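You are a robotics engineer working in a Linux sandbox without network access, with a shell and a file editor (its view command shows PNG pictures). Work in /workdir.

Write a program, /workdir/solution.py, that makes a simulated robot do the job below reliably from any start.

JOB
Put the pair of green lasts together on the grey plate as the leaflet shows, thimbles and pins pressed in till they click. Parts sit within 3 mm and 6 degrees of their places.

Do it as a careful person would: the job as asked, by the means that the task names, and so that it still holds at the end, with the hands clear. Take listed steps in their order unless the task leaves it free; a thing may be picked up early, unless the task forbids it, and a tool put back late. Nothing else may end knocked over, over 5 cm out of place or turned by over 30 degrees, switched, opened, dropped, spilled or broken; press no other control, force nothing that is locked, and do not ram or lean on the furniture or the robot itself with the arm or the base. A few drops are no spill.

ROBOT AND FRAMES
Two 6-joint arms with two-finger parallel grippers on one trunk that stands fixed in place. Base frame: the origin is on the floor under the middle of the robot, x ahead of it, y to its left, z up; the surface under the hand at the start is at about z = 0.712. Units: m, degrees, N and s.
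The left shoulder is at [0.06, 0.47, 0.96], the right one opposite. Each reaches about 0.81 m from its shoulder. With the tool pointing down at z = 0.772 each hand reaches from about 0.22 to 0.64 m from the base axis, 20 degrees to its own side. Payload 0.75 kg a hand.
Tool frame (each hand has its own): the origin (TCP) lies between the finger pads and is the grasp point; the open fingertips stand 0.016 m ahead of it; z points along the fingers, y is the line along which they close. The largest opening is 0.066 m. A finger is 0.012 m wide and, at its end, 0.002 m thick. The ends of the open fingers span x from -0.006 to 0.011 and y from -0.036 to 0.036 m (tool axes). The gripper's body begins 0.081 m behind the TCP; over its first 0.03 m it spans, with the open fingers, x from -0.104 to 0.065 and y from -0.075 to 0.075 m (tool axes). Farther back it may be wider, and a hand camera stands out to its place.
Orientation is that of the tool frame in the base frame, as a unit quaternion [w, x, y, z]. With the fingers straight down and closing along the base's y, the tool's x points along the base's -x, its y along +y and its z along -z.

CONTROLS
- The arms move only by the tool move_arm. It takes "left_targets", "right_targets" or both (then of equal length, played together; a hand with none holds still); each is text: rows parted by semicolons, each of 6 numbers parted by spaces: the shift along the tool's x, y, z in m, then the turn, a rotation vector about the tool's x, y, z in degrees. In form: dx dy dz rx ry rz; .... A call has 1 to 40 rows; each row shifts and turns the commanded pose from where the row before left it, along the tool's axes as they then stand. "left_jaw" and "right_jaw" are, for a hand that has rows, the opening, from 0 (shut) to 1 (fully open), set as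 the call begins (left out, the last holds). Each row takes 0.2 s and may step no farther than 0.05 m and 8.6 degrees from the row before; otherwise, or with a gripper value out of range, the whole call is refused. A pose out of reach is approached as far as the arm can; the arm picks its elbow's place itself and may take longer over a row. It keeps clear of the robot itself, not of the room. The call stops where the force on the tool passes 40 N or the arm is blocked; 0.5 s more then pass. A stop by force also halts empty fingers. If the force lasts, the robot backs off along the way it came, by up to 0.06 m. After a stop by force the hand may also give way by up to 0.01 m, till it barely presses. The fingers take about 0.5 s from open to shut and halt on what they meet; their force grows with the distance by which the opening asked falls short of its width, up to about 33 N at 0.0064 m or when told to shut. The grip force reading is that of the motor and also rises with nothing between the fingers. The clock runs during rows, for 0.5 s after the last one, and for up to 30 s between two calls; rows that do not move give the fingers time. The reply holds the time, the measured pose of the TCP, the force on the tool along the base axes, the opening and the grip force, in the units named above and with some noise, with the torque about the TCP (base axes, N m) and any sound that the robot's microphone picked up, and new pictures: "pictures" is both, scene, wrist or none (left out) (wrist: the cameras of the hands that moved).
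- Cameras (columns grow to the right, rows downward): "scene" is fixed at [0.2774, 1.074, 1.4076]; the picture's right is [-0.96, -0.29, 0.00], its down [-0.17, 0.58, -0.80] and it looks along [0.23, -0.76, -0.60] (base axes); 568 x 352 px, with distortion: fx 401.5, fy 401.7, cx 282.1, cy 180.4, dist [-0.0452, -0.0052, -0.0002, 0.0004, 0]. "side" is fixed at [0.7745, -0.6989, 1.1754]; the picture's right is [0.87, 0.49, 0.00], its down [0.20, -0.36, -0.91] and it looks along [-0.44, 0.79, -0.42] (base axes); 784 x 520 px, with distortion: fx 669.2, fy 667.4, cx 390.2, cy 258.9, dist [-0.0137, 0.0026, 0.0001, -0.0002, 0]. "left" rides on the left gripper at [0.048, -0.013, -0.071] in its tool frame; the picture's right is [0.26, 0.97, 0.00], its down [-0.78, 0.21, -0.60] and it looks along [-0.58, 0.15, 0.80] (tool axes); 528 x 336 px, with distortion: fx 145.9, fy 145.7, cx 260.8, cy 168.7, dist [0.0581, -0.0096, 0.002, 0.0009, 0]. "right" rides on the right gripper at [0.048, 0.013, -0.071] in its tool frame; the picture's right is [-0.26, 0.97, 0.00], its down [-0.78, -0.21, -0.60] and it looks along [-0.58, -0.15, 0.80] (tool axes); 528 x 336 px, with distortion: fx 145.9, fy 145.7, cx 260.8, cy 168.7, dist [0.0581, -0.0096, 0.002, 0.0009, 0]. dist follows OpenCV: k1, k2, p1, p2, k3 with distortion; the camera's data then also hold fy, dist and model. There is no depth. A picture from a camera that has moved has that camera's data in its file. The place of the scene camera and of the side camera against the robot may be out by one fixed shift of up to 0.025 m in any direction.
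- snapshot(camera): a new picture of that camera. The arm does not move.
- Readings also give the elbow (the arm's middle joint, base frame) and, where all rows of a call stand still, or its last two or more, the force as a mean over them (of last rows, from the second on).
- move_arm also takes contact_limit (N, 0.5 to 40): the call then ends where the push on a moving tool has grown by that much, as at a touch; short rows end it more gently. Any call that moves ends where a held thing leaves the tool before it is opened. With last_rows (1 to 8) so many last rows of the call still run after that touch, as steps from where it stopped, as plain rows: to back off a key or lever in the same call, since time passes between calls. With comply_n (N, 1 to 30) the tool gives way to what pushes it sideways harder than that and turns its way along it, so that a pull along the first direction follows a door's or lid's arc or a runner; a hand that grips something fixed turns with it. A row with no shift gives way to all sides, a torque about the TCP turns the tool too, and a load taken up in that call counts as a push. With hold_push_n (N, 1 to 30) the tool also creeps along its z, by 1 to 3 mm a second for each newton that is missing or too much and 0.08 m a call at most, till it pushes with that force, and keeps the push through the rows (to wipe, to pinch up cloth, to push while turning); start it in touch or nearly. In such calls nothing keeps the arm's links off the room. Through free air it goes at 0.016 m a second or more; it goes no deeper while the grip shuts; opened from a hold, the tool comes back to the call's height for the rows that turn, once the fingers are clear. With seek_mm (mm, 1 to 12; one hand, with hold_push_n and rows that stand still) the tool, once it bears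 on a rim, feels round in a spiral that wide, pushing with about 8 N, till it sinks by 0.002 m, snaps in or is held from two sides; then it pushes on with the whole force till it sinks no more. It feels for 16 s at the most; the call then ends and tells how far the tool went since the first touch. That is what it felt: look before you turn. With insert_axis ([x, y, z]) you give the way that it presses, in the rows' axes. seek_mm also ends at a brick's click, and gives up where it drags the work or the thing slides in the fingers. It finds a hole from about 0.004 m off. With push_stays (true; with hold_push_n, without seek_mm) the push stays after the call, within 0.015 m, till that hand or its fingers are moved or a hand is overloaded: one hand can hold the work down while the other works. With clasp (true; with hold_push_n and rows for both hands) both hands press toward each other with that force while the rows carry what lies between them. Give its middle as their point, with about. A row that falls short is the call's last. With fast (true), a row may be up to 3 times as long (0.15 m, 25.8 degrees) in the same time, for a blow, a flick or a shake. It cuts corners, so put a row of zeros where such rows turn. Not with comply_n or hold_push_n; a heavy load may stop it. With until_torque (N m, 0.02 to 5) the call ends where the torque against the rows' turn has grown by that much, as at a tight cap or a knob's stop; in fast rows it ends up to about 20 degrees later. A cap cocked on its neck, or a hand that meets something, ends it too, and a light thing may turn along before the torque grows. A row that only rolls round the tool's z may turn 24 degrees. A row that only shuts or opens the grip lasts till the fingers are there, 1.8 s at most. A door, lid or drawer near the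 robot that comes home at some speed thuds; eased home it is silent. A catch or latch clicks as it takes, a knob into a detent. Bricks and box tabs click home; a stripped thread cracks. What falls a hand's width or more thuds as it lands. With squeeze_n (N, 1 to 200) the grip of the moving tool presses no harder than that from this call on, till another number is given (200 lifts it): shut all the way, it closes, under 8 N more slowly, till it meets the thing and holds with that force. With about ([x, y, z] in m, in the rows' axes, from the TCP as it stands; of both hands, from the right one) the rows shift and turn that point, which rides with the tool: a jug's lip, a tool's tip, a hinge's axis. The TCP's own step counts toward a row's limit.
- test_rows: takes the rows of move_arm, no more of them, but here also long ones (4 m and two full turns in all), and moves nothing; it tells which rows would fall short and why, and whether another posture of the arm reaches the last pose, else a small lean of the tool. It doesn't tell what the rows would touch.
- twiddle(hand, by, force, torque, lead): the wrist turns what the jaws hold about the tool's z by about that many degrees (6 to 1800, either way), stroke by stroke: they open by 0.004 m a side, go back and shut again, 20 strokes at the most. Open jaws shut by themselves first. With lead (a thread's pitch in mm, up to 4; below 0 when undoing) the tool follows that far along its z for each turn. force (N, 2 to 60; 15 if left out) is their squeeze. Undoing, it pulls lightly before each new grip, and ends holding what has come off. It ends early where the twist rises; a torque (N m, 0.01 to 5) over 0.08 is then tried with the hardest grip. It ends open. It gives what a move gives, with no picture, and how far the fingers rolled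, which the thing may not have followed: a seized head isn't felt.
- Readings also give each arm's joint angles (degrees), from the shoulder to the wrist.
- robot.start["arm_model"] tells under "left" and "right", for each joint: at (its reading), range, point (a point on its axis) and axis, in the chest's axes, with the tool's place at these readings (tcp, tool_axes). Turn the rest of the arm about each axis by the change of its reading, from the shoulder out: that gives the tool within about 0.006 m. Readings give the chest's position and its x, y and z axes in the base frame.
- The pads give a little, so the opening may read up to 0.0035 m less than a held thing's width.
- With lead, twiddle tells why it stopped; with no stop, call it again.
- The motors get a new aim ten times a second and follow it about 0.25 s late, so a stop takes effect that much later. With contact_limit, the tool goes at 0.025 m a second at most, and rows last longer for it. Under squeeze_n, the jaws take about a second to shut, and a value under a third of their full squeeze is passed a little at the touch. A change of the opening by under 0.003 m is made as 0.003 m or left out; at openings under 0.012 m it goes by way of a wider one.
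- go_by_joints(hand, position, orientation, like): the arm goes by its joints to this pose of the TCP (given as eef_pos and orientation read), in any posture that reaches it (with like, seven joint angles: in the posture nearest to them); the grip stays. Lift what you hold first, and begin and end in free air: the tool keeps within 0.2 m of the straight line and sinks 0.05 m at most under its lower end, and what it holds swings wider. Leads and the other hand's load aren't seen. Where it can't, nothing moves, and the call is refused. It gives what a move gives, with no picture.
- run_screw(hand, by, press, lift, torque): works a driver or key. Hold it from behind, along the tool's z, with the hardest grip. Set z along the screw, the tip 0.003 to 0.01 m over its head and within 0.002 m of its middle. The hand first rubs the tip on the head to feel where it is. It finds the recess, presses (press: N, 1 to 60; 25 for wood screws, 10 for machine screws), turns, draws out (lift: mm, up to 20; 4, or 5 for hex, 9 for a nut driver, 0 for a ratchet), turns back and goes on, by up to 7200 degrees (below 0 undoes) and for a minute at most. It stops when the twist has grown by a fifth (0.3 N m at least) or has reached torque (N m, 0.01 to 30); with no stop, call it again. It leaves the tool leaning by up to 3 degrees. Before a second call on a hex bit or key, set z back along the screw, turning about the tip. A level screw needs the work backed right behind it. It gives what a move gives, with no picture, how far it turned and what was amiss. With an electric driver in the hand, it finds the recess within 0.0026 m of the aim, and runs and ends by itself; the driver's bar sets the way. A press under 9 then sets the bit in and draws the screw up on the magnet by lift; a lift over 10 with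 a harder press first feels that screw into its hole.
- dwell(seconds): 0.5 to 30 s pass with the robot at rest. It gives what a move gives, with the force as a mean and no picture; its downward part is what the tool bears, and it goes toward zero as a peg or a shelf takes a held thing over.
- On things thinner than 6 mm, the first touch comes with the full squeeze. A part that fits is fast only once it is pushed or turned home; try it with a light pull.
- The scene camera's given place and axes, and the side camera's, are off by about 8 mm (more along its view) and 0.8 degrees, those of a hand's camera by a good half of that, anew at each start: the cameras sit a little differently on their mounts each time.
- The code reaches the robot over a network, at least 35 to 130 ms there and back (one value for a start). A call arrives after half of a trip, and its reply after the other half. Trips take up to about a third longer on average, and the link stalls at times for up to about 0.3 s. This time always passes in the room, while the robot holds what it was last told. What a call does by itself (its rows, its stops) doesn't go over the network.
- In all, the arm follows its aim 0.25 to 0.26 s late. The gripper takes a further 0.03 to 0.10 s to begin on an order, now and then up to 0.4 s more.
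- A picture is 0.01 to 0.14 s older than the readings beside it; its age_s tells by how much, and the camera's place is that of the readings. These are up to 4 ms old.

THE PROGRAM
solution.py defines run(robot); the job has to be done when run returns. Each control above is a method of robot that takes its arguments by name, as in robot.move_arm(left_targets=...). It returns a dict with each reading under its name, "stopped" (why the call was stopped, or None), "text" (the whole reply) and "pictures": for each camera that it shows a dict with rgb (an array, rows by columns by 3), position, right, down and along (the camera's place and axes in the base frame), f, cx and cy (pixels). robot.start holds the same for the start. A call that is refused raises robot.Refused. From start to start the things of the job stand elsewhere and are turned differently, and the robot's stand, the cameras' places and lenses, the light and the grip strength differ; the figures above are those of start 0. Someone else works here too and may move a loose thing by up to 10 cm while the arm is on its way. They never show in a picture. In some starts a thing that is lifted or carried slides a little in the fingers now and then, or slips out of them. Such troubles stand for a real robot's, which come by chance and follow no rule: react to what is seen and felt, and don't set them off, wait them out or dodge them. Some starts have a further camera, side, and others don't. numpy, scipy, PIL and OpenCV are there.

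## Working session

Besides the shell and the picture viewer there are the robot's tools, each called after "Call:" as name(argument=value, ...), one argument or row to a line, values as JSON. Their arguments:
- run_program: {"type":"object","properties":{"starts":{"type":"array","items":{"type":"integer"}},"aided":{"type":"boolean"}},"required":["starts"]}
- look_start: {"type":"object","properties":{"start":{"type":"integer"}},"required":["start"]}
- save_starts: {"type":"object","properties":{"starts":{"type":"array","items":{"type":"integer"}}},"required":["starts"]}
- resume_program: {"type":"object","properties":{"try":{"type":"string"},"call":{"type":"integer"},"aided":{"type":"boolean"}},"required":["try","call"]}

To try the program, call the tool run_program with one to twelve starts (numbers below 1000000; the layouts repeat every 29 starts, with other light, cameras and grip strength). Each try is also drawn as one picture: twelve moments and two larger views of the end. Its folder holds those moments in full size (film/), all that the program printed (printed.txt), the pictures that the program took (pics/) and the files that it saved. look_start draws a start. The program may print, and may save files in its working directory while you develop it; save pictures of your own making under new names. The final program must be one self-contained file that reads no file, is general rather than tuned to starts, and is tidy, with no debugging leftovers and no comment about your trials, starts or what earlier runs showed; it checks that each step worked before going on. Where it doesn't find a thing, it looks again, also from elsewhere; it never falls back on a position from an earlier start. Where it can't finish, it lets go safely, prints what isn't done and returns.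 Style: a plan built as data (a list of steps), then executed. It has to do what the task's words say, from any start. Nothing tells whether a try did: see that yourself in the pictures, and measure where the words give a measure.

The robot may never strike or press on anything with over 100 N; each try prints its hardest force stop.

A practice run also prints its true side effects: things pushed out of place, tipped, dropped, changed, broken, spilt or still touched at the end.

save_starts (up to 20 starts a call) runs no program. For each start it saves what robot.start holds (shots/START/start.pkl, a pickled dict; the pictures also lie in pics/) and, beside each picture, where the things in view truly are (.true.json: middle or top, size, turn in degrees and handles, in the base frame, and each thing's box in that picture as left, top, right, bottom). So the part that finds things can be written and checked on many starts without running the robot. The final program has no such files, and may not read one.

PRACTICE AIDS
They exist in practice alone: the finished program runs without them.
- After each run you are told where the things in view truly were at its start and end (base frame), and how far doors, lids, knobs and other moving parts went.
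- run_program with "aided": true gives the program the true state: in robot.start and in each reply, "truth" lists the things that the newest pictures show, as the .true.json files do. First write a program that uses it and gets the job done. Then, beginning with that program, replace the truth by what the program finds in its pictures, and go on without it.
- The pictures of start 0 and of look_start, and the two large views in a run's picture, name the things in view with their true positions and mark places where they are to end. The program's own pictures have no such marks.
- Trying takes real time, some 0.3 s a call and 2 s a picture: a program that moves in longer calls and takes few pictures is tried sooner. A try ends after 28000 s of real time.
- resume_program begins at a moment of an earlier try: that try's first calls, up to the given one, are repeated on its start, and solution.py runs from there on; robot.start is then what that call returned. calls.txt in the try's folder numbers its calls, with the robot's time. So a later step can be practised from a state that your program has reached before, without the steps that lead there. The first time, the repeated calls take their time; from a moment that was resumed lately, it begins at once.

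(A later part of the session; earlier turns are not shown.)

```bash
cd /workdir && for s in 76 78; do echo "=== $s"; cut -c1-210 runs/020_start$s/notes.txt | grep -v "^saved" | tail -n 75 | head -n 70; done
```

```text
=== 76
     inspect left thimble mark 0.43 at [601. 141. 719.]
     inspect left thimble mark 0.42 at [478. 302. 719.]
     inspect left thimble mark 0.57 at [ 339. -376.  719.]
 365 == left thimble cost 3.8 seat r op 66.0 F [ 0 -1  3]  T [ 341 -358  719] y-91 t86 est [ 339.  -375.8  718.7] y-3 t85
 379 at grasp       r op 22.0 F [ 2  0 16] d 2.7 1.6 2.3 | -1.7 -0.3 0.7  T [ 338 -374  719] y-100 t86 est [ 338.7 -373.1  718.7] y-4 t85
 384 lifted         r op 9.9 F [ 4  0 -4] d 3.6 0.2 -0.9 | 0.1 -0.4 -0.2  T [ 338 -374  739] y-105 t86 est [ 332.4 -377.3  739.2] y-2 t85
 393 hover [1]      r op 9.9 F [-2 -4  4] d -0.1 0.3 -1.4 | -0.1 -0.1 0.1  T [410 -38 809] y0 t170 est [405.1 -40.4 809.3] y20 t0
 400 down           r op 9.9 F [0 1 6] d 0.1 -0.9 -8.0 | 0.1 0.2 -0.3  T [409 -37 803] y1 t171 est [405.1 -39.  803.2] y21 t0
 404 hover [1 1]    r op 9.9 F [ 2  4 -4] d 5.2 0.9 1.0 | 1.1 -0.8 -0.6  T [408 -37 807] y1 t170 est [401.1 -40.2 806.6] y21 t2
 412 hover [1 1]    r op 9.9 F [ 2  4 -4] d 0.8 -0.2 -0.1 | -0.1 -1.3 -1.3  T [413 -36 807] y2 t170 est [405.9 -39.3 807.7] y22 t1
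 425 down           r op 9.9 F [4 4 8] d -0.8 -0.3 -8.7 | -0.5 0.1 -0.2  T [414 -36 803] y1 t171 est [407.2 -39.  803.7] y21 t0
 428 hover [1 1]    r op 9.9 F [ 3  5 -5] d 2.0 -0.3 -0.0 | -0.3 -0.6 -0.4  T [412 -36 807] y1 t171 est [404.7 -38.8 807.7] y21 t1
 432 hover [1 1]    r op 9.9 F [ 2  4 -5] d -0.0 0.7 0.3 | 0.0 -0.8 -0.5  T [414 -37 807] y1 t171 est [406.7 -39.8 807.4] y21 t1
 440 down           r op 9.9 F [-4 -6  7] d -0.4 -1.6 -9.1 | -0.2 0.1 -0.0  T [414 -34 804] y1 t172 est [407.1 -37.6 804.4] y21 t0
 443 hover [1 1]    r op 9.9 F [ 2  5 -5] d 2.0 -0.7 -0.0 | -0.2 -0.3 -0.1  T [413 -35 807] y1 t171 est [406.  -38.2 807.8] y21 t1
 447 hover [1 1]    r op 9.9 F [ 2  4 -4] d 0.5 -0.6 2.8 | -0.2 -0.2 -0.3  T [414 -36 808] y1 t171 est [407.4 -38.4 804.9] y21 t0
 458 down           r op 9.9 F [-4 -6 11] d 0.6 -0.5 -8.1 | 3.9 -3.5 -0.4  T [415 -34 804] y1 t170 est [408.4 -37.1 803.3] y22 t5
 461 hover [1 1]    r op 9.9 F [ 1  5 -5] d -1.8 0.2 2.9 | 3.4 -1.1 -0.4  T [415 -35 808] y1 t169 est [407.7 -38.2 804.7] y22 t4
 473 down           r op 9.9 F [-4 -7  8] d 0.7 -1.3 -5.3 | -0.6 -0.3 -0.1  T [412 -34 804] y1 t171 est [405.3 -37.1 800.6] y22 t1
 476 hover [1 1]    r op 9.9 F [ 2  4 -5] d 1.5 0.1 -0.1 | -0.2 -0.2 0.1  T [413 -35 811] y1 t171 est [405.6 -37.5 807.9] y22 t0
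 486 down           r op 9.9 F [-2 -2  6] d -0.5 -3.0 -5.8 | -0.5 0.5 0.0  T [414 -32 804] y2 t171 est [407.5 -34.6 801. ] y22 t0
 489 hover [1 1]    r op 9.9 F [ 2  5 -5] d -1.6 -4.0 -0.5 | 0.1 0.6 -0.0  T [415 -33 811] y2 t170 est [408.6 -35.8 808.3] y23 t0
 492 hover [1 1]    r op 9.9 F [ 2  5 -4] d 0.0 0.0 -0.9 | 0.1 -0.3 -0.1  T [414 -37 811] y2 t170 est [407.1 -39.9 808.7] y22 t1
 502 down           r op 9.9 F [-4 -5  7] d 0.6 -0.8 -8.8 | 0.6 -2.2 -0.2  T [414 -36 803] y2 t170 est [407.2 -38.9 804.1] y22 t3
!!!! the left thimble does not go in
 513 hover [1]      r op 9.9 F [-5 -1  4] d -0.6 -0.0 -2.0 | 0.0 0.1 -0.2  T [ 348 -371  727] y-115 t83 est [ 339.4 -373.   724.8] y0 t85
 520 down           r op 9.9 F [-7  0 10] d -0.3 -0.2 -0.2 | -0.2 -0.1 -0.2  T [ 348 -370  721] y-116 t83 est [ 339.1 -372.9  718.8] y3 t85
     inspect left thimble mark 0.74 at [ 337. -373.  720.]
 530 == left thimble cost 1.2 seat r op 66.0 F [1 0 3]  T [ 347 -370  719] y-106 t86 est [ 337.3 -372.8  719.8] y179 t85
 540 at grasp       r op 22.2 F [ 0 -1  2] d -0.2 0.2 0.5 | 0.6 -0.7 0.4  T [ 347 -370  719] y-106 t86 est [ 337.  -372.2  719.7] y179 t85
 545 lifted         r op 9.9 F [ 3  2 -6] d 0.1 0.2 -0.3 | 0.0 -1.1 0.0  T [ 348 -369  739] y-104 t87 est [ 337.4 -371.6  739.7] y179 t86
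 553 hover [1]      r op 9.9 F [-2 -6  2] d 0.2 1.1 -1.1 | -0.0 -0.1 0.2  T [415 -37 806] y12 t2 est [407.9 -40.7 808.8] y-11 t0
 559 down           r op 9.9 F [-2 -4  2] d 0.1 0.2 0.2 | -0.4 -0.4 0.1  T [414 -36 792] y12 t2 est [407.9 -39.9 795. ] y-10 t1
 562 measured [1]   r op 18.9 F [ 2  7 -4] d 0.1 0.2 -1.8 | 0.0 0.2 0.0  T [413 -36 775] y30 t0 est [407.8 -39.7 776.4] y-10 t0
 566 press          r op 5.9 F [2 1 2] d -0.3 -0.4 -5.6 | 0.2 0.1 -0.1  T [413 -36 775] y30 t0 est [407.2 -39.7 777.7] y-10 t1
 577 ** heard snap stopped None
 578 pressed 1      r op 5.9 F [-1 -3 11] d -1.1 -1.2 -0.0 | -0.5 0.4 0.0  T [414 -36 774] y29 t0 est [407.2 -39.7 777.7] y-10 t1
     inspect right thimble mark 0.67 at [ 567. -453.  719.]
 584 == right thimble cost 1.1 seat r op 66.0 F [1 0 3]  T [ 573 -448  719] y180 t86 est [ 567.  -452.9  718.7] y80 t85
 595 at grasp       r op 22.0 F [-5 -1  3] d -0.7 -0.4 -0.7 | -0.1 0.4 -0.1  T [ 573 -448  719] y180 t86 est [ 565.8 -450.7  718.7] y81 t85
 600 lifted         r op 10.1 F [ 7  2 -4] d -2.0 0.1 1.0 | 0.1 -0.0 0.1  T [ 575 -450  739] y-163 t86 est [ 567.6 -452.8  738.3] y81 t85
 607 hover [1]      r op 9.7 F [-2 -3  2] d 0.8 -0.1 -0.3 | -0.0 -0.2 0.0  T [ 414 -122  807] y177 t4 est [ 407.4 -125.2  807.8] y-11 t0
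 612 down           r op 9.7 F [-1 -2  3] d 0.3 -0.0 1.2 | -0.0 -0.1 0.1  T [ 414 -122  793] y177 t4 est [ 407.6 -125.2  793.8] y-11 t0
 615 measured [1]   r op 19.6 F [ 3  6 -4] d 0.2 0.2 -1.6 | -0.7 -0.6 0.0  T [ 414 -123  775] y166 t0 est [ 407.8 -125.5  776.2] y-11 t1
 624 press          r op 7.3 F [-6 -5  1] d 0.6 0.4 -5.9 | 0.3 -0.3 -0.1  T [ 414 -123  775] y166 t0 est [ 407.1 -125.5  776.7] y-11 t1
 637 ** heard snap stopped None
 638 pressed 1      r op 7.3 F [-6 -6  7] d -1.0 -0.7 0.4 | -0.3 0.3 0.2  T [ 414 -122  774] y167 t0 est [ 407.1 -125.5  776.7] y-11 t1
     inspect left block mark 0.74 at [410. 156. 712.]
 645 == left block cost 3.0 seat l op 65.8 F [-2  2  1]  T [423 161 727] y5 t0 est [417.1 158.6 727.8] y5 t0
 654 at grasp       l op 55.9 F [0 2 3] d -0.4 0.4 -0.6 | -0.2 0.0 -0.1  T [423 161 727] y5 t0 est [417.5 158.7 727.8] y4 t0
 659 lifted         l op 42.0 F [ 4 -4 -7] d -0.2 0.4 0.6 | 0.7 -0.1 -0.7  T [423 162 747] y5 t0 est [418.1 160.5 747.7] y5 t1
 668 hover [1]      l op 42.0 F [-1  1  1] d -3.7 -0.5 0.5 | -0.0 -0.1 -0.1  T [465 -36 783] y2 t1 est [458.5 -38.  784.2] y1 t0
 675 hover [1]      l op 42.0 F [-1  8  1] d -1.3 0.3 0.1 | -0.4 -0.2 0.1  T [462 -37 783] y1 t2 est [455.7 -38.7 784.6] y1 t0
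 696 down           l op 41.8 F [-4  9 11] d -1.8 -0.3 -0.3 | -0.4 0.8 -0.2  T [462 -35 772] y1 t0 est [455.9 -38.1 772.6] y1 t1
 704 measured [1 1 1] l op 66.0 F [  9 -12  -2] d -3.6 -1.0 -3.0 | -1.7 6.8 -3.5  T [462 -35 771] y1 t0 est [455.9 -36.8 775.8] y5 t7
 704 == left block cost 0.8 seat r op 7.3 F [1 1 1]  T [462 -35 771] y1 t0 est [455.9 -36.8 775.8] y5 t7
 717 at grasp       r op 55.9 F [-5 -6  2] d 0.0 0.6 0.4 | 0.2 -0.1 0.0  T [462 -35 771] y1 t0 est [454.7 -36.9 775.6] y5 t6
 721 ** heard None stopped stopped in row 4 (right hand): the held thing left the tool; the commanded pose is now the measured one
!!!! the right arm was stopped: stopped in row 4 (right hand): the held thing left the tool; the commanded pose is now the measured one
     inspect left block mark 0.61 at [451. -42. 760.]
     inspect left block mark 0.59 at [496.  17. 712.]
     inspect left block mark 0.54 at [499.  14. 712.]
!!!! the left block is not in sight
     inspect left block mark 0.63 at [495.  14. 714.]
!!!! the left block is not in sight
     inspect left block mark 0.65 at [495.  15. 714.]
!!!! the left block is not in sight
     inspect left block mark 0.65 at [495.  15. 715.]
!!!! there is no way to move the left block
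     inspect left block mark 0.75 at [493.  10. 723.]
=== 78
 137 down           r op 3.5 F [-5 -7 10] d -1.5 -1.8 -2.5 | -0.4 0.2 0.0  T [406  64 730] y-1 t5 est [402.3  56.  730.7] y-1 t1
 140 measured [1]   r op 12.4 F [ 7 10 -4] d -3.0 -2.0 -2.0 | 1.4 1.1 1.8  T [406  64 730] y-1 t5 est [403.7  56.4 730.2] y-3 t2
 153 tuck           l op 44.2 F [-2  4 10] d -0.7 0.2 0.6 | 0.1 0.0 0.1  T [406  64 730] y-1 t5 est [403.1  55.7 729.5] y-2 t6
 154 ** heard None stopped stopped in row 3 (left hand): the held thing left the tool; the commanded pose is now the measured one
!!!! the left arm was stopped: stopped in row 3 (left hand): the held thing left the tool; the commanded pose is now the measured one
 165 tuck           l op 43.5 F [-2  4 10] d -0.4 0.2 0.4 | -0.2 -0.1 -0.1  T [403  64 728] y-2 t0 est [400.5  55.4 728.5] y-4 t4
 166 tucked         l op 25.8 F [-1  2 10] d -0.5 0.8 0.6 | -0.1 -0.1 0.1  T [403  64 728] y-2 t0 est [400.5  55.4 728.5] y-4 t4
 180 tuck           l op 51.5 F [-6  7 16] d -0.2 0.3 0.3 | -0.1 -0.3 0.1  T [403  64 728] y-2 t0 est [400.4  55.9 727.6] y-3 t1
 181 tucked         l op 33.6 F [-2  1  8] d -0.5 1.3 0.3 | 0.1 -0.2 -0.0  T [403  64 728] y-2 t0 est [400.4  55.9 727.6] y-3 t1
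 188 measured [1 1 1] l op 66.0 F [ 1 -2  2] d 0.1 -1.4 0.7 | 1.2 -0.3 2.1  T [403  64 728] y-2 t0 est [400.7  55.7 727.5] y-3 t1
     inspect right heel plate mark 0.63 at [364. 242. 712.]
 193 == right heel plate cost 4.4 relay l op 66.0 F [-1  2  2]  T [363 250 718] y-24 t0 est [363.5 242.4 718.5] y-22 t0
 202 at grasp       l op 39.1 F [-4  3  3] d -0.5 -0.4 0.1 | -0.0 -0.0 0.1  T [363 250 718] y-24 t0 est [362.9 243.1 718.4] y-25 t0
 207 lifted         l op 23.2 F [ 4 -3 -4] d 1.7 0.5 0.1 | -0.0 0.1 0.2  T [364 250 738] y-24 t0 est [363.7 243.1 737.7] y-25 t0
 216 hover [1]      l op 23.0 F [-3  4  2] d -2.9 1.2 -2.7 | 0.1 0.1 -0.2  T [410 236 726] y98 t1 est [408.6 229.  725.2] y90 t0
 221 hover [1]      l op 23.0 F [-4  3  1] d -0.0 0.6 0.4 | -0.2 -0.1 -0.1  T [407 237 723] y98 t1 est [405.7 229.5 722.2] y90 t0
 223 down           l op 23.0 F [ 0 -1  6] d -0.3 0.2 0.4 | 0.0 -0.0 -0.1  T [407 237 719] y98 t1 est [406.  230.  718.2] y90 t0
     inspect right heel plate mark 0.70 at [407. 230. 712.]
 230 == right heel plate cost 2.1 seat l op 66.0 F [ 0 -1  2]  T [407 237 718] y98 t0 est [406.5 229.8 718.1] y97 t0
 244 at grasp       l op 39.1 F [-2  0  1] d 0.2 -0.2 1.6 | -0.9 1.0 0.1  T [407 237 718] y98 t0 est [406.4 229.5 718.1] y98 t0
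 249 lifted         l op 23.2 F [ 4 -4 -5] d -0.7 0.1 -1.3 | 1.2 -1.2 -1.2  T [408 237 739] y100 t1 est [407.9 228.9 738.6] y99 t1
 260 hover [1]      l op 23.0 F [-6 10  2] d -0.8 0.8 -2.6 | -0.1 -0.1 0.1  T [404 -24 739] y1 t1 est [400.4 -33.1 737.3] y-1 t0
 272 down           l op 23.0 F [ 1 -4 10] d -0.8 2.3 -0.0 | 0.6 -0.1 -0.3  T [404 -26 730] y2 t3 est [400.4 -34.6 728. ] y-0 t0
 275 measured [1]   l op 33.1 F [  6 -10  -4] d -0.6 2.1 0.1 | 1.8 -0.6 -0.7  T [404 -26 730] y2 t3 est [400.2 -34.2 727.9] y-0 t2
 291 tuck           r op 44.9 F [-6 -8  8] d -1.9 0.2 -0.5 | 0.5 0.1 -0.3  T [404 -26 730] y2 t3 est [400.2 -33.5 728.3] y2 t5
 292 tucked         r op 24.8 F [-6 -7  2] d -0.9 -1.8 -0.1 | 0.1 0.0 -0.2  T [409 -56 730] y57 t0 est [400.2 -33.5 728.3] y2 t5
 307 tuck           r op 52.2 F [-4 -4 10] d -1.9 -0.5 -1.9 | 0.0 -0.2 0.0  T [412 -54 730] y57 t0 est [398.6 -31.7 728.3] y-0 t4
 308 tucked         r op 33.6 F [-4 -7  9] d -3.4 0.5 -2.0 | 0.2 0.1 -0.2  T [414 -45 730] y57 t0 est [398.6 -31.7 728.3] y-0 t4
 315 measured [1 1 1] r op 66.0 F [ 0 -1  2] d 0.3 -2.2 -0.6 | 4.1 4.2 1.6  T [414 -45 730] y57 t0 est [398.8 -29.7 728.6] y-2 t6
 331 tuck           r op 43.9 F [-8 -8  2] d -2.6 -3.3 -0.5 | -0.2 0.3 -0.0  T [414 -45 730] y57 t0 est [400.  -30.2 729.6] y-4 t3
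 332 tucked         r op 25.5 F [ -8 -10   6] d -0.5 -3.5 -0.6 | 0.1 0.0 -0.5  T [414 -45 730] y57 t0 est [400.  -30.2 729.6] y-4 t3
 350 tuck           r op 52.2 F [-7 -8  3] d -2.0 -0.6 -1.9 | -0.2 0.1 0.2  T [420 -47 730] y57 t0 est [398.3 -29.7 729.4] y-3 t3
 351 tucked         r op 33.1 F [-6 -8  3] d -1.8 -1.5 -2.1 | -0.4 0.1 0.2  T [420 -43 731] y56 t0 est [398.3 -29.7 729.4] y-3 t3
 358 measured [1 1 1] r op 66.0 F [-3 -4  1] d 1.2 -2.4 -0.6 | 1.7 4.5 5.1  T [420 -40 730] y50 t0 est [397.9 -29.8 728.6] y-6 t5
 358 == right heel plate cost 0.9 seat r op 66.0 F [-3 -4  1]  T [420 -40 730] y50 t0 est [397.9 -29.8 728.6] y-6 t5
!!!! the right heel plate is not where it was
     inspect right heel plate mark 0.53 at [399. -32. 724.]
     inspect right heel plate mark 0.50 at [343.  30. 712.]
     inspect right heel plate mark 0.41 at [ 311. -107.  708.]
     inspect right heel plate mark 0.50 at [505. 250. 714.]
     inspect right heel plate mark 0.15 at [520. 323. 711.]
     inspect right heel plate mark 0.33 at [ 309. -482.  712.]
     inspect right heel plate mark 0.42 at [ 405. -179.  712.]
     inspect right heel plate mark 0.39 at [ 569. -275.  712.]
!!!! the right heel plate is not in sight
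     inspect right heel plate mark 0.44 at [504. 251. 712.]
     inspect right heel plate mark 0.34 at [526. 329. 711.]
     inspect right heel plate mark 0.50 at [343.  30. 714.]
     inspect right heel plate mark 0.36 at [ 309. -479.  712.]
     inspect right heel plate mark 0.42 at [ 405. -178.  712.]
!!!! the right heel plate is not in sight
     inspect right heel plate mark 0.48 at [504. 249. 714.]
     inspect right heel plate mark 0.49 at [344.  30. 710.]
     inspect right heel plate mark 0.42 at [ 414. -178.  712.]
     inspect right heel plate mark 0.44 at [569.  61. 713.]
     inspect right heel plate mark 0.43 at [343.  65. 712.]
!!!! the right heel plate is not in sight
     inspect right heel plate mark 0.48 at [506. 248. 711.]
     inspect right heel plate mark 0.22 at [527. 323. 714.]
     inspect right heel plate mark 0.51 at [343.  31. 713.]
     inspect right heel plate mark 0.42 at [ 405. -179.  712.]
     inspect right heel plate mark 0.39 at [ 566. -273.  715.]
!!!! the right heel plate is not in sight
     inspect right heel plate mark 0.46 at [504. 249. 713.]
     inspect right heel plate mark 0.52 at [343.  30. 713.]
     inspect right heel plate mark 0.42 at [ 564. -276.  720.]
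     inspect right heel plate mark 0.42 at [569.  28. 713.]
     inspect right heel plate mark 0.36 at [ 309. -479.  712.]
!!!! the right heel plate is not in sight
     inspect right heel plate mark 0.46 at [505. 250. 712.]
```

```bash
cd /workdir && cat tmp/heel.py; for s in 74 75 76 77 78 79 80 81 82 83 84 86; do echo "=== $s"; awk '/saved 5/{exit} {print}' runs/020_start$s/notes.txt | grep -E "down|tuck|measured|!!!!" | grep -v "not in sight" | sed -E 's/ op [0-9.]+ F \[[^]]*\]//; s/ est.*//' | cut -c1-110 | awk '{printf "%s\n",$0}' | grep -E "down|tucked|measured \[. . .|!!!!" | head -12; done
```

```text
exec(open('/workdir/dev/lib.py').read())
import re
ims=[]
for run in sorted(glob.glob('/workdir/runs/017*/log.pkl')):
    run=run.split('/')[-2]; R=replies(run); F=fits(run)
    P=[t for r in R.values() for t in (r.get('truth') or []) if t['name']=='pairing plate']
    Pf=flat(*P[0]['centre'][:2],P[0]['yaw']+90); moved=np.ptp([p['centre'] for p in P],axis=0).max()
    txt=open(f'/workdir/runs/{run}/notes.txt').read()
    for side,blk in re.findall(r'== (left|right) heel plate cost [\d.]+ seat(.*?)(?=saved|==)',txt,re.S):
        d=re.findall(r'down, short ([\d.]+).*?F \[(.*?)\] d (.*?) \|.*?T \[(.*?)\] y(\S+) t(\d+)',blk); m=re.search(r'(\d+) measured \w+.*? d (.*?)  T \[(.*?)\] y(\S+) t(\d+)',blk)
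        if not m: continue
        loc=lambda s:(carry(inverse(Pf),np.array(s.split(),float)*MM)/MM).round(1)
        print(run[-2:],side[0],len(d),'short',d[-1][0],'d',d[-1][2],'at',loc(d[-1][3]),'t',d[-1][5],'| after',loc(m[3]),'y',m[4],'t',m[5],'meas',m[2],'pl',P[0]['yaw'],moved)
        if run[-2:] in('63','68','64'):
            fs=[f for f in F if f['name']==side+' heel plate' and int(m[1])-5<=f['n']<=int(m[1])]
            for n in sorted({f['n'] for f in fs})[-2:]: ims.append(crop(R,[f for f in fs if f['n']==n][0],size=380,bare=True))
grid(ims,4)
=== 74
  85 down           l d -0.4 -0.3 0.1 | -0.1 -0.0 0.1  T [353  12 730] y1 t1
 100 tucked         l d 1.7 1.9 0.4 | 0.3 0.0 0.2  T [353  12 728] y1 t0
 114 tucked         l d -0.1 -0.0 0.0 | 0.2 0.0 -0.1  T [353  12 728] y1 t0
 121 measured [1 1 1] l d -0.0 0.5 0.7 | -0.9 -0.5 -0.8  T [353  12 728] y1 t0
 158 down           r d 0.4 -0.2 0.2 | 0.0 -0.1 -0.1  T [353 -73 728] y0 t0
 174 tucked         r d 1.9 -2.3 -0.6 | -0.3 -0.4 -0.0  T [353 -73 728] y0 t0
 186 tucked         r d -2.4 0.0 -0.2 | -0.1 0.2 0.2  T [353 -73 728] y0 t0
 194 measured [1 1 1] r d 0.3 -1.2 0.1 | 1.8 -1.2 0.2  T [353 -73 728] y0 t0
=== 75
 142 down           l d -0.4 -0.0 -0.3 | 0.1 0.0 0.2  T [404 113 729] y-2 t3
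 160 tucked         l d -0.3 0.6 0.2 | 0.0 0.1 -0.2  T [403 113 729] y0 t3
!!!! the left arm was stopped: stopped in row 4 (left hand): the held thing left the tool; the commanded pose 
 174 tucked         l d 0.1 0.2 0.4 | -0.1 0.0 0.4  T [404 113 728] y-1 t0
 190 tucked         l d -1.2 -0.1 0.4 | 0.0 0.2 0.0  T [404 113 728] y-1 t0
 197 measured [1 1 1] l d 0.1 -0.8 0.8 | 0.8 0.0 1.1  T [404 113 728] y-1 t0
 245 down           r d -0.6 0.1 -0.4 | -0.1 0.2 -0.2  T [404  26 729] y0 t1
 263 tucked         l d -0.0 1.0 -0.4 | 0.1 -0.0 0.0  T [404  26 728] y1 t0
 279 tucked         l d -1.4 1.4 0.1 | 0.3 0.1 -0.1  T [404  26 728] y1 t0
 286 measured [1 1 1] l d -0.2 0.2 0.6 | -0.5 -1.3 -0.9  T [404  26 728] y1 t0
=== 76
  93 down           l d -0.3 1.3 -1.9 | 0.1 0.3 0.3  T [404 -38 729] y1 t3
 110 tucked         r d 1.5 -1.6 0.5 | 0.0 -0.1 -0.5  T [405 -37 728] y0 t0
 125 tucked         r d -1.3 0.5 0.5 | -0.1 0.1 0.0  T [405 -37 728] y0 t0
 132 measured [1 1 1] r d -1.1 -0.1 -0.3 | 1.0 1.4 -0.2  T [405 -37 728] y0 t0
 171 down           r d -1.3 -0.8 -0.5 | -0.2 0.1 -0.1  T [ 404 -122  729] y-1 t4
 185 tucked         r d 0.4 -1.6 0.4 | -0.3 0.1 0.1  T [ 403 -122  728] y-1 t0
 199 tucked         r d -1.8 -1.1 0.3 | -0.0 0.0 0.1  T [ 403 -122  728] y-1 t0
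 207 measured [1 1 1] r d 0.1 -1.5 0.2 | 1.8 -0.3 1.0  T [ 403 -122  728] y-1 t0
=== 77
  94 down           l d -1.9 2.9 -1.5 | 0.4 0.4 -0.1  T [255 109 730] y0 t1
 110 tucked         l d -2.0 3.1 -0.5 | 0.3 0.1 0.2  T [254 111 729] y1 t3
 118 measured [1 1 1] l d -0.6 0.1 1.0 | 2.1 -0.8 -1.0  T [254 112 728] y1 t0
 158 down           r d -0.7 -0.5 -0.1 | -0.3 0.1 -0.0  T [ 338 -137  719] y-91 t0
 201 down           r d 0.0 -0.9 -1.0 | -0.3 -0.1 -0.1  T [253  27 729] y2 t4
 217 tucked         l d -0.4 0.3 -0.2 | 0.1 -0.0 0.2  T [253  26 730] y0 t3
 225 measured [0 1 1] l d 2.5 -0.9 -0.5 | -0.6 -6.4 -0.2  T [252  27 730] y0 t4
 236 tucked         l d -0.1 0.3 -0.1 | -0.0 0.0 -0.1  T [251  26 731] y0 t4
 244 measured [0 1 1] l d 1.5 -1.3 -0.6 | 0.5 -6.8 1.1  T [253  27 729] y0 t4
 276 down           l d -0.6 0.5 -0.5 | 0.2 0.1 -0.2  T [253  25 730] y0 t4
 291 tucked         l d -0.8 1.8 -0.2 | 0.2 0.2 -0.2  T [253  27 728] y1 t0
 299 measured [1 1 1] l d 0.4 -0.8 0.2 | 1.1 -1.6 -0.7  T [253  27 728] y1 t0
=== 78
 137 down           r d -1.5 -1.8 -2.5 | -0.4 0.2 0.0  T [406  64 730] y-1 t5
!!!! the left arm was stopped: stopped in row 3 (left hand): the held thing left the tool; the commanded pose 
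 166 tucked         l d -0.5 0.8 0.6 | -0.1 -0.1 0.1  T [403  64 728] y-2 t0
 181 tucked         l d -0.5 1.3 0.3 | 0.1 -0.2 -0.0  T [403  64 728] y-2 t0
 188 measured [1 1 1] l d 0.1 -1.4 0.7 | 1.2 -0.3 2.1  T [403  64 728] y-2 t0
 223 down           l d -0.3 0.2 0.4 | 0.0 -0.0 -0.1  T [407 237 719] y98 t1
 272 down           l d -0.8 2.3 -0.0 | 0.6 -0.1 -0.3  T [404 -26 730] y2 t3
 292 tucked         r d -0.9 -1.8 -0.1 | 0.1 0.0 -0.2  T [409 -56 730] y57 t0
 308 tucked         r d -3.4 0.5 -2.0 | 0.2 0.1 -0.2  T [414 -45 730] y57 t0
 315 measured [1 1 1] r d 0.3 -2.2 -0.6 | 4.1 4.2 1.6  T [414 -45 730] y57 t0
 332 tucked         r d -0.5 -3.5 -0.6 | 0.1 0.0 -0.5  T [414 -45 730] y57 t0
 351 tucked         r d -1.8 -1.5 -2.1 | -0.4 0.1 0.2  T [420 -43 731] y56 t0
=== 79
  89 down           l d -0.5 0.4 -0.7 | 0.2 0.1 -0.0  T [354  62 729] y0 t4
 105 tucked         l d 2.0 1.2 0.2 | -0.0 -0.0 0.2  T [354  62 729] y0 t4
 122 tucked         l d -0.9 1.4 -0.4 | 0.2 0.2 0.1  T [354  62 728] y-1 t0
 130 measured [1 1 1] l d -0.8 -0.1 0.5 | -0.1 -2.0 0.5  T [354  62 728] y-1 t0
 176 down           r d -0.5 -0.9 0.0 | -0.2 0.0 -0.0  T [354 -23 728] y0 t0
 191 tucked         r d 1.3 -1.5 0.2 | -0.1 -0.1 -0.4  T [354 -23 728] y0 t0
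 204 tucked         r d -0.6 -1.2 0.3 | -0.3 0.2 0.2  T [354 -23 728] y0 t0
 211 measured [1 1 1] r d -0.4 -1.0 0.6 | 0.8 -0.7 -0.0  T [354 -23 728] y0 t0
=== 80
 100 down           l d -1.0 0.4 -1.1 | 0.1 0.3 0.3  T [356 -38 730] y-6 t2
 115 tucked         r d -0.9 -1.2 -0.0 | -0.4 0.3 0.1  T [353 -38 730] y1 t7
 130 tucked         r d -0.7 1.3 0.4 | 0.1 -0.0 0.1  T [354 -36 728] y0 t0
 137 measured [1 1 1] r d -0.1 -1.3 0.2 | 1.7 -0.4 0.2  T [354 -36 728] y0 t0
 174 down           r d -1.1 -1.2 -0.1 | -0.5 0.0 0.2  T [ 354 -123  728] y-1 t0
 188 tucked         r d 2.3 -0.7 -0.2 | -0.0 -0.2 -0.1  T [ 354 -123  728] y-1 t0
 203 tucked         r d -0.7 1.7 0.3 | 0.1 -0.0 0.2  T [ 354 -123  728] y-1 t0
 210 measured [1 1 1] r d -0.8 -1.2 0.5 | 0.0 -1.1 1.1  T [ 354 -123  728] y-1 t0
=== 81
 104 down           l d -0.1 -0.3 -0.4 | -0.0 -0.0 0.0  T [354 113 730] y3 t4
 119 tucked         l d -0.8 0.8 -0.1 | 0.0 0.3 0.0  T [353 113 728] y0 t0
 133 tucked         l d -1.0 0.0 -0.2 | 0.0 0.2 -0.0  T [353 112 728] y0 t0
 141 measured [1 1 1] l d 0.3 0.2 -0.1 | -0.1 -1.2 -0.0  T [353 112 728] y0 t0
 183 down           r d -0.8 -0.2 -0.9 | -0.0 0.1 -0.0  T [355  26 730] y-2 t0
 201 tucked         l d -1.8 1.9 -0.4 | 0.3 0.3 0.1  T [353  27 728] y0 t0
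 217 tucked         l d -1.1 0.6 -0.2 | 0.0 0.2 -0.2  T [353  26 728] y0 t0
 225 measured [1 1 1] l d 0.1 -0.3 0.5 | -0.7 -0.4 -0.2  T [353  26 728] y0 t0
=== 82
  92 down           l d -0.3 0.4 -1.3 | 0.2 0.1 0.2  T [303 112 730] y6 t2
 110 tucked         l d -1.2 2.3 1.0 | 0.5 0.2 0.0  T [305 113 730] y-2 t3
 123 tucked         l d -1.2 0.8 0.7 | 0.0 0.0 -0.1  T [304 114 728] y-2 t0
 130 measured [1 1 1] l d -0.7 -1.2 1.1 | 0.8 -0.2 2.3  T [304 114 728] y-2 t0
 164 down           r d -1.2 -1.4 0.1 | -0.2 -0.1 0.1  T [303  28 730] y0 t3
 178 tucked         l d -0.2 0.6 0.8 | -0.0 0.1 0.2  T [305  28 728] y0 t0
 190 tucked         l d -0.7 1.1 0.6 | 0.2 0.1 -0.1  T [305  27 728] y0 t0
 197 measured [1 1 1] l d -1.7 -1.0 -0.2 | 1.4 3.4 0.8  T [305  27 728] y0 t0
 209 tucked         l d 2.1 1.2 0.5 | -0.1 -0.2 0.3  T [305  27 728] y0 t0
 220 tucked         l d -0.4 0.8 0.9 | 0.2 0.2 0.3  T [305  27 728] y0 t0
 228 measured [1 1 1] l d -1.3 -0.7 0.1 | 0.4 2.7 -0.2  T [305  27 728] y0 t0
=== 83
  89 down           l d -0.2 0.5 0.5 | -0.5 -0.6 -0.1  T [402 111 732] y-1 t2
 104 tucked         l d 0.2 1.1 0.5 | 0.2 0.1 0.3  T [403 112 730] y-1 t4
 117 tucked         l d -0.9 2.2 0.1 | 0.5 0.3 -0.1  T [404 110 730] y0 t2
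 124 measured [0 1 1] l d -0.3 1.4 -0.7 | 2.1 -1.5 -0.0  T [404 112 729] y-1 t3
 161 down           r d -0.7 -0.9 -1.0 | -0.1 0.1 -0.0  T [403  27 730] y5 t2
 180 tucked         l d -0.6 1.9 0.1 | 0.2 0.1 -0.0  T [403  26 728] y1 t0
 193 tucked         l d -0.5 1.9 0.1 | 0.3 0.2 -0.2  T [403  26 728] y1 t0
 200 measured [1 1 1] l d 0.3 0.1 -0.1 | -0.4 -1.1 -0.6  T [403  26 728] y1 t0
=== 84
 104 down           l d -0.3 0.0 0.0 | 0.1 -0.2 -0.2  T [454 -38 729] y-1 t3
 124 tucked         r d -2.9 -0.3 -0.4 | -0.4 0.4 0.4  T [453 -38 728] y0 t0
 137 tucked         r d -1.3 -0.5 -0.5 | -0.1 0.4 -0.1  T [453 -38 728] y0 t0
 145 measured [1 1 1] r d 0.5 -0.2 0.1 | 0.9 0.4 0.3  T [453 -38 728] y0 t0
 177 down           r d 0.1 -0.3 0.1 | -0.1 0.1 -0.0  T [ 453 -123  729] y-1 t0
 191 tucked         r d 0.5 -0.9 0.1 | -0.1 0.1 0.0  T [ 453 -123  728] y-1 t0
 207 tucked         r d -1.4 1.3 0.4 | 0.1 -0.1 0.1  T [ 453 -123  728] y-1 t0
 215 measured [1 1 1] r d 0.3 -0.7 0.5 | 0.3 -0.6 0.4  T [ 453 -123  728] y-1 t0
=== 86
 100 down           l d 0.2 1.8 -1.4 | 0.3 -0.0 0.1  T [452  61 731] y6 t0
 114 tucked         l d -0.8 3.2 0.6 | 0.4 0.4 0.6  T [455  62 728] y0 t0
 126 tucked         l d -0.3 0.7 0.2 | -0.0 0.1 0.4  T [455  62 728] y0 t0
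 134 measured [1 1 1] l d -1.2 0.3 -0.4 | 0.3 0.1 -0.9  T [455  62 728] y0 t0
 174 down           r d -0.6 0.2 -0.0 | -0.0 -0.1 0.0  T [452 -24 730] y0 t1
 188 tucked         r d -1.3 0.3 -1.0 | -0.0 -0.1 0.3  T [454 -24 728] y0 t0
 201 tucked         r d -1.4 0.7 -0.6 | 0.1 0.1 0.1  T [454 -24 728] y0 t0
 209 measured [1 1 1] r d 0.2 -0.5 0.1 | 0.4 -1.4 0.1  T [454 -24 728] y0 t0
```

```bash
cd /workdir && for s in 84 86 83 77; do echo "=== $s"; n=$(grep -n "^saved" runs/020_start$s/notes.txt | tail -1 | cut -d: -f1); tail -n +$n runs/020_start$s/notes.txt | cut -c1-200 | head -n 24; done; for s in 74 75 77 79 80 81 82 84 86; do echo "== $s"; awk '/== (left|right) block/{p=1} /== left pin/{p=0} p' runs/020_start$s/notes.txt | grep -E "==|measured|!!!!|lifted" | sed -E 's/ F \[[^]]*\]//' | cut -c1-170 | head -8; done
```

```text
=== 84
saved 11 515
     inspect left block mark 0.75 at [502. 157. 711.]
 521 == left block cost 5.5 relay l op 66.0 F [-1 -1  2]  T [509 153 727] y15 t0 est [508.  161.  726.2] y16 t1
 533 at grasp       l op 56.1 F [0 0 2] d 0.1 -0.0 0.5 | -0.2 -0.0 -0.0  T [509 153 727] y15 t0 est [507.7 161.1 726.3] y16 t1
 538 lifted         l op 43.1 F [ 6 -6 -4] d -0.3 -0.0 -0.1 | -0.2 -0.5 0.4  T [508 153 748] y15 t0 est [506.8 161.7 747. ] y16 t1
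 545 hover [1]      l op 43.1 F [ 1 -1  1] d -0.1 -0.4 -1.0 | 0.0 -0.0 -0.2  T [438  57 733] y-91 t0 est [440.8  65.3 732.4] y-90 t0
 547 down           l op 43.1 F [-5  6  2] d -1.5 0.2 0.0 | -0.2 0.5 0.3  T [439  56 728] y-91 t1 est [442.   64.6 727.3] y-90 t0
     inspect left block mark 0.76 at [440.  72. 712.]
 554 == left block cost 3.4 seat l op 66.0 F [1 0 2]  T [439  56 727] y-91 t0 est [441.6  64.6 727.3] y-90 t0
 562 at grasp       l op 56.1 F [-4  2  3] d -0.8 -0.2 0.4 | -0.2 0.1 0.1  T [439  56 727] y-91 t0 est [441.8  64.6 727.3] y-90 t0
!!!! the fingers have missed the left block
     inspect left block mark 0.25 at [443.  57. 712.]
     inspect left block mark 0.77 at [424.  45. 712.]
!!!! there is no way to move the left block
     inspect left block mark 0.77 at [424.  45. 712.]
!!!! there is no way to move the left block
     inspect left block mark 0.77 at [424.  45. 712.]
!!!! there is no way to move the left block
     inspect left block mark 0.78 at [424.  45. 712.]
!!!! there is no way to move the left block
     inspect left block mark 0.78 at [424.  45. 712.]
!!!! there is no way to move the left block
     inspect left block mark 0.77 at [424.  45. 712.]
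!!!! there is no way to move the left block
=== 86
saved 12 505
     inspect right block mark 0.78 at [ 444. -209.  712.]
 511 == right block cost 2.5 seat r op 65.3 F [-2 -1  2]  T [ 437 -204  727] y173 t0 est [ 436.8 -206.9  727.6] y174 t0
 520 at grasp       r op 56.4 F [-7 -4  1] d 0.2 -0.2 -0.1 | 0.1 -0.2 0.1  T [ 437 -204  727] y173 t0 est [ 436.1 -206.   727.7] y172 t0
 525 lifted         r op 41.2 F [ 8  4 -4] d 0.5 -0.6 1.1 | 3.6 0.4 0.3  T [ 437 -203  745] y172 t4 est [ 436.7 -204.1  745.8] y172 t3
 533 hover [1]      r op 41.2 F [ 5  6 -1] d -3.2 2.1 4.4 | 0.1 -0.4 0.4  T [517 -25 779] y0 t1 est [514.7 -26.1 779.7] y-0 t0
!!!! the right block has left the fingers
 542 ** heard None stopped stopped in row 4 (right hand): the held thing left the tool; the commanded pose is now the measured one
!!!! recovering: the right arm was stopped: stopped in row 4 (right hand): the held thing left the tool; the commanded pose is now the measured one
     inspect right block mark 0.75 at [512. -22. 761.]
 550 == right block cost 3.3 seat r op 66.0 F [11 11 -1]  T [522 -27 777] y2 t14 est [519.1 -27.1 775.1] y4 t15
 561 at grasp       r op 55.9 F [-6 -8  2] d 0.1 0.2 -0.2 | 0.3 -0.2 0.1  T [522 -27 777] y2 t14 est [518.  -28.2 777.2] y2 t14
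 565 ** heard None stopped stopped in row 4 (right hand): the held thing left the tool; the commanded pose is now the measured one
!!!! the right arm was stopped: stopped in row 4 (right hand): the held thing left the tool; the commanded pose is now the measured one
     inspect right block mark 0.50 at [509. -21. 763.]
!!!! the right block is not in sight
!!!! the right block is not in sight
!!!! the right block is not in sight
!!!! the right block is not in sight
!!!! the right block is not in sight
!!!! the right block is not in sight
!!!! the right block is not in sight
=== 83
saved 9 354
     inspect right thimble mark 0.75 at [ 549. -113.  719.]
!!!! there is no way to move the right thimble
     inspect right thimble mark 0.75 at [ 549. -113.  719.]
!!!! there is no way to move the right thimble
     inspect right thimble mark 0.76 at [ 549. -113.  719.]
!!!! there is no way to move the right thimble
     inspect right thimble mark 0.74 at [ 549. -113.  719.]
!!!! there is no way to move the right thimble
     inspect right thimble mark 0.74 at [ 549. -113.  719.]
!!!! there is no way to move the right thimble
     inspect right thimble mark 0.74 at [ 549. -113.  719.]
!!!! there is no way to move the right thimble
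     inspect right thimble mark 0.74 at [ 549. -113.  719.]
!!!! there is no way to move the right thimble
     inspect right thimble mark 0.76 at [ 549. -113.  719.]
!!!! there is no way to move the right thimble
     inspect right thimble mark 0.75 at [ 549. -113.  719.]
!!!! there is no way to move the right thimble
=== 77
saved 12 672
     inspect right block mark 0.74 at [ 202. -166.  713.]
!!!! there is no way to move the right block
     inspect right block mark 0.75 at [ 202. -165.  713.]
!!!! there is no way to move the right block
     inspect right block mark 0.75 at [ 202. -165.  713.]
!!!! there is no way to move the right block
     inspect right block mark 0.75 at [ 202. -165.  713.]
!!!! there is no way to move the right block
     inspect right block mark 0.75 at [ 202. -165.  713.]
!!!! there is no way to move the right block
     inspect right block mark 0.75 at [ 202. -166.  713.]
!!!! there is no way to move the right block
     inspect right block mark 0.75 at [ 202. -166.  713.]
!!!! there is no way to move the right block
     inspect right block mark 0.74 at [ 202. -166.  713.]
!!!! there is no way to move the right block
     inspect right block mark 0.75 at [ 202. -166.  713.]
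!!!! there is no way to move the right block
== 74
 428 == left block cost 0.8 seat l op 65.9  T [311 196 727] y77 t0 est [307.  195.6 727.1] y78 t1
 446 lifted         l op 43.2 d -0.8 0.2 -0.6 | -0.0 0.8 -0.2  T [311 196 747] y77 t0 est [307.1 195.2 747.2] y78 t1
 473 measured [1 1 1] l op 65.9 d -0.9 -0.4 -0.7 | 0.9 0.4 -0.2  T [412  13 771] y0 t0 est [408.8  14.  772.8] y0 t1
 480 == right block cost 1.3 seat r op 65.9  T [ 354 -262  727] y0 t0 est [ 350.4 -263.8  726.9] y-0 t0
 500 lifted         r op 44.3 d 0.5 0.2 -1.4 | 0.2 -0.3 -0.8  T [ 355 -262  749] y0 t0 est [ 351.3 -262.8  748.1] y1 t0
 529 measured [1 1 1] r op 65.9 d -0.4 0.5 0.0 | 0.0 0.6 1.6  T [412 -74 771] y-1 t0 est [408.6 -74.3 772.1] y-2 t1
== 75
 585 == left block cost 1.0 seat l op 66.0  T [348 334 727] y1 t0 est [344.8 336.7 727.4] y2 t1
 599 lifted         l op 44.1 d 2.2 -0.4 -0.7 | -0.8 -0.1 0.7  T [348 334 749] y1 t0 est [344. 336. 749.] y2 t0
 628 measured [1 1 1] l op 66.0 d 0.4 -0.6 -0.5 | 0.8 0.5 -0.8  T [462 113 771] y-1 t0 est [460.6 115.5 773. ] y0 t0
 634 == right block cost 3.8 relay r op 65.6  T [ 387 -325  727] y-89 t0 est [ 389.5 -322.5  727.4] y-89 t0
 647 lifted         r op 43.5 d -0.5 -0.2 -1.5 | 0.2 -0.2 -0.8  T [ 386 -326  749] y-88 t0 est [ 388.9 -323.5  749.2] y-88 t1
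 669 == right block cost 1.7 seat l op 66.0  T [358 -92 727] y-90 t0 est [358.6 -90.1 728.5] y-90 t0
 688 lifted         l op 38.0 d -2.5 0.0 7.3 | -0.6 -0.3 0.8  T [359 -94 747] y-91 t1 est [359.  -91.9 747.6] y-92 t0
 722 measured [1 1 1] l op 65.9 d -1.5 -0.1 -1.6 | 0.1 1.0 -1.8  T [463  26 771] y1 t0 est [463.7  28.5 774.2] y2 t1
== 77
 625 == left block cost 1.4 seat l op 65.7  T [266 294 727] y4 t0 est [266.3 292.6 726.1] y5 t1
 642 lifted         l op 44.2 d -2.1 -0.7 -1.7 | -0.3 -1.8 5.0  T [266 296 749] y1 t2 est [266.6 294.2 747.3] y-1 t1
 672 measured [1 1 1] l op 66.0 d -0.4 -0.2 -0.1 | -0.3 0.6 -0.0  T [314 113 771] y1 t0 est [313.2 110.5 772.5] y1 t1
!!!! there is no way to move the right block
!!!! there is no way to move the right block
!!!! there is no way to move the right block
!!!! there is no way to move the right block
!!!! there is no way to move the right block
== 79
 566 == left block cost 1.1 seat l op 65.9  T [292 260 727] y68 t0 est [292.4 255.6 728.3] y69 t0
 580 lifted         l op 42.5 d -0.3 -0.1 0.6 | 1.0 0.3 0.8  T [291 260 749] y68 t0 est [292.  255.8 749.7] y67 t1
 608 measured [1 1 1] l op 65.5 d -0.2 -0.1 -0.7 | -0.5 2.9 -1.0  T [412  62 771] y0 t0 est [410.  58. 774.] y1 t2
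 614 == right block cost 0.9 seat r op 65.9  T [ 281 -201  727] y-88 t0 est [ 277.6 -205.1  727.8] y-87 t0
 631 lifted         r op 42.2 d 0.9 0.3 -0.1 | -0.4 -0.4 1.2  T [ 281 -203  747] y-89 t0 est [ 277.8 -207.9  747.9] y-89 t1
 661 measured [1 1 1] r op 65.9 d -1.7 -0.1 -1.1 | -1.1 -0.9 -0.7  T [413 -23 771] y0 t0 est [410.8 -28.2 773. ] y1 t0
== 80
 424 == left block cost 2.9 seat l op 65.9  T [362 158 727] y-1 t0 est [365.2 158.3 727.2] y-1 t1
 439 lifted         l op 42.7 d 0.0 -0.2 -0.4 | 0.2 0.3 0.2  T [362 158 748] y-2 t0 est [365.7 157.9 747.9] y-2 t1
 463 measured [1 1 1] l op 65.7 d 0.2 0.0 -0.3 | 0.3 0.6 0.3  T [412 -35 771] y2 t0 est [415.7 -35.8 772.8] y1 t0
 469 == right block cost 3.7 seat r op 65.9  T [ 406 -314  727] y10 t0 est [ 411.6 -315.6  727.2] y10 t0
 482 lifted         r op 43.3 d -0.4 -0.8 -0.2 | 0.8 -1.0 -0.1  T [ 407 -313  748] y10 t0 est [ 412.4 -314.7  747.2] y11 t1
 514 measured [1 1 1] r op 65.9 d 0.2 0.1 -0.5 | 0.2 0.1 -0.0  T [ 412 -126  771] y-3 t0 est [ 416.3 -126.   772.4] y-2 t0
== 81
 523 == left block cost 0.8 seat l op 65.5  T [321 297 727] y166 t0 est [328.  293.3 727.2] y165 t1
 536 lifted         l op 42.9 d 1.4 0.3 -0.1 | -0.3 0.7 1.1  T [321 296 748] y165 t1 est [328.9 292.4 748.5] y164 t1
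 579 measured [1 1 1] l op 66.0 d -0.5 -0.4 -1.3 | 0.7 0.8 -0.4  T [413 112 771] y0 t0 est [414.6 107.9 773.4] y-1 t1
 585 == right block cost 1.6 seat r op 66.0  T [ 492 -314  727] y4 t0 est [ 487.8 -321.4  727.1] y3 t1
 599 lifted         r op 42.9 d -0.8 -0.3 -0.4 | 0.7 -0.4 -0.0  T [ 492 -313  748] y4 t0 est [ 488.8 -320.8  747.5] y3 t1
 619 measured [1 1 1] r op 65.8 d -0.4 0.4 0.0 | -0.3 0.6 0.6  T [412  26 771] y0 t0 est [412.   21.1 772.7] y-1 t1
== 82
 546 == left block cost 1.0 seat l op 66.1  T [267 249 727] y-171 t0 est [273.  248.7 727.2] y-171 t1
 558 lifted         l op 42.7 d 1.4 0.2 -0.9 | -0.7 0.7 0.6  T [266 248 747] y-173 t0 est [272.  247.2 746.8] y-172 t1
 590 measured [1 1 1] l op 65.8 d -0.7 -0.3 -0.9 | 0.3 0.8 0.1  T [362 114 771] y0 t0 est [366.9 114.5 772.8] y0 t1
 596 == right block cost 0.9 seat r op 66.1  T [449 -96 727] y-87 t0 est [456.3 -94.1 727.4] y-87 t0
 608 lifted         r op 43.0 d 1.7 0.4 -0.5 | -0.9 0.5 1.8  T [453 -95 750] y-89 t0 est [460.5 -92.5 750.1] y-89 t0
 640 measured [1 1 1] r op 65.8 d -0.8 -0.2 -0.3 | -0.9 -0.6 -0.9  T [362  28 771] y1 t0 est [367.   28.  772.2] y2 t1
== 84
 521 == left block cost 5.5 relay l op 66.0  T [509 153 727] y15 t0 est [508.  161.  726.2] y16 t1
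 538 lifted         l op 43.1 d -0.3 -0.0 -0.1 | -0.2 -0.5 0.4  T [508 153 748] y15 t0 est [506.8 161.7 747. ] y16 t1
 554 == left block cost 3.4 seat l op 66.0  T [439  56 727] y-91 t0 est [441.6  64.6 727.3] y-90 t0
!!!! the fingers have missed the left block
!!!! there is no way to move the left block
!!!! there is no way to move the left block
!!!! there is no way to move the left block
!!!! there is no way to move the left block
== 86
 464 == left block cost 1.1 seat l op 66.0  T [373 252 727] y80 t0 est [369.5 250.4 727.5] y81 t0
 477 lifted         l op 41.6 d 2.9 -0.2 -0.1 | 0.8 0.0 -0.1  T [375 253 746] y81 t1 est [372.1 251.3 747.1] y81 t1
 505 measured [1 1 1] l op 65.8 d -1.6 -0.2 -1.2 | 0.5 1.0 0.8  T [514  62 771] y-1 t0 est [511.1  61.6 773.4] y-0 t1
 511 == right block cost 2.5 seat r op 65.3  T [ 437 -204  727] y173 t0 est [ 436.8 -206.9  727.6] y174 t0
 525 lifted         r op 41.2 d 0.5 -0.6 1.1 | 3.6 0.4 0.3  T [ 437 -203  745] y172 t4 est [ 436.7 -204.1  745.8] y172 t3
!!!! the right block has left the fingers
 542 ** heard None stopped stopped in row 4 (right hand): the held thing left the tool; the commanded pose is now the measured one
!!!! recovering: the right arm was stopped: stopped in row 4 (right hand): the held thing left the tool; the commanded pose is now the measured one
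```

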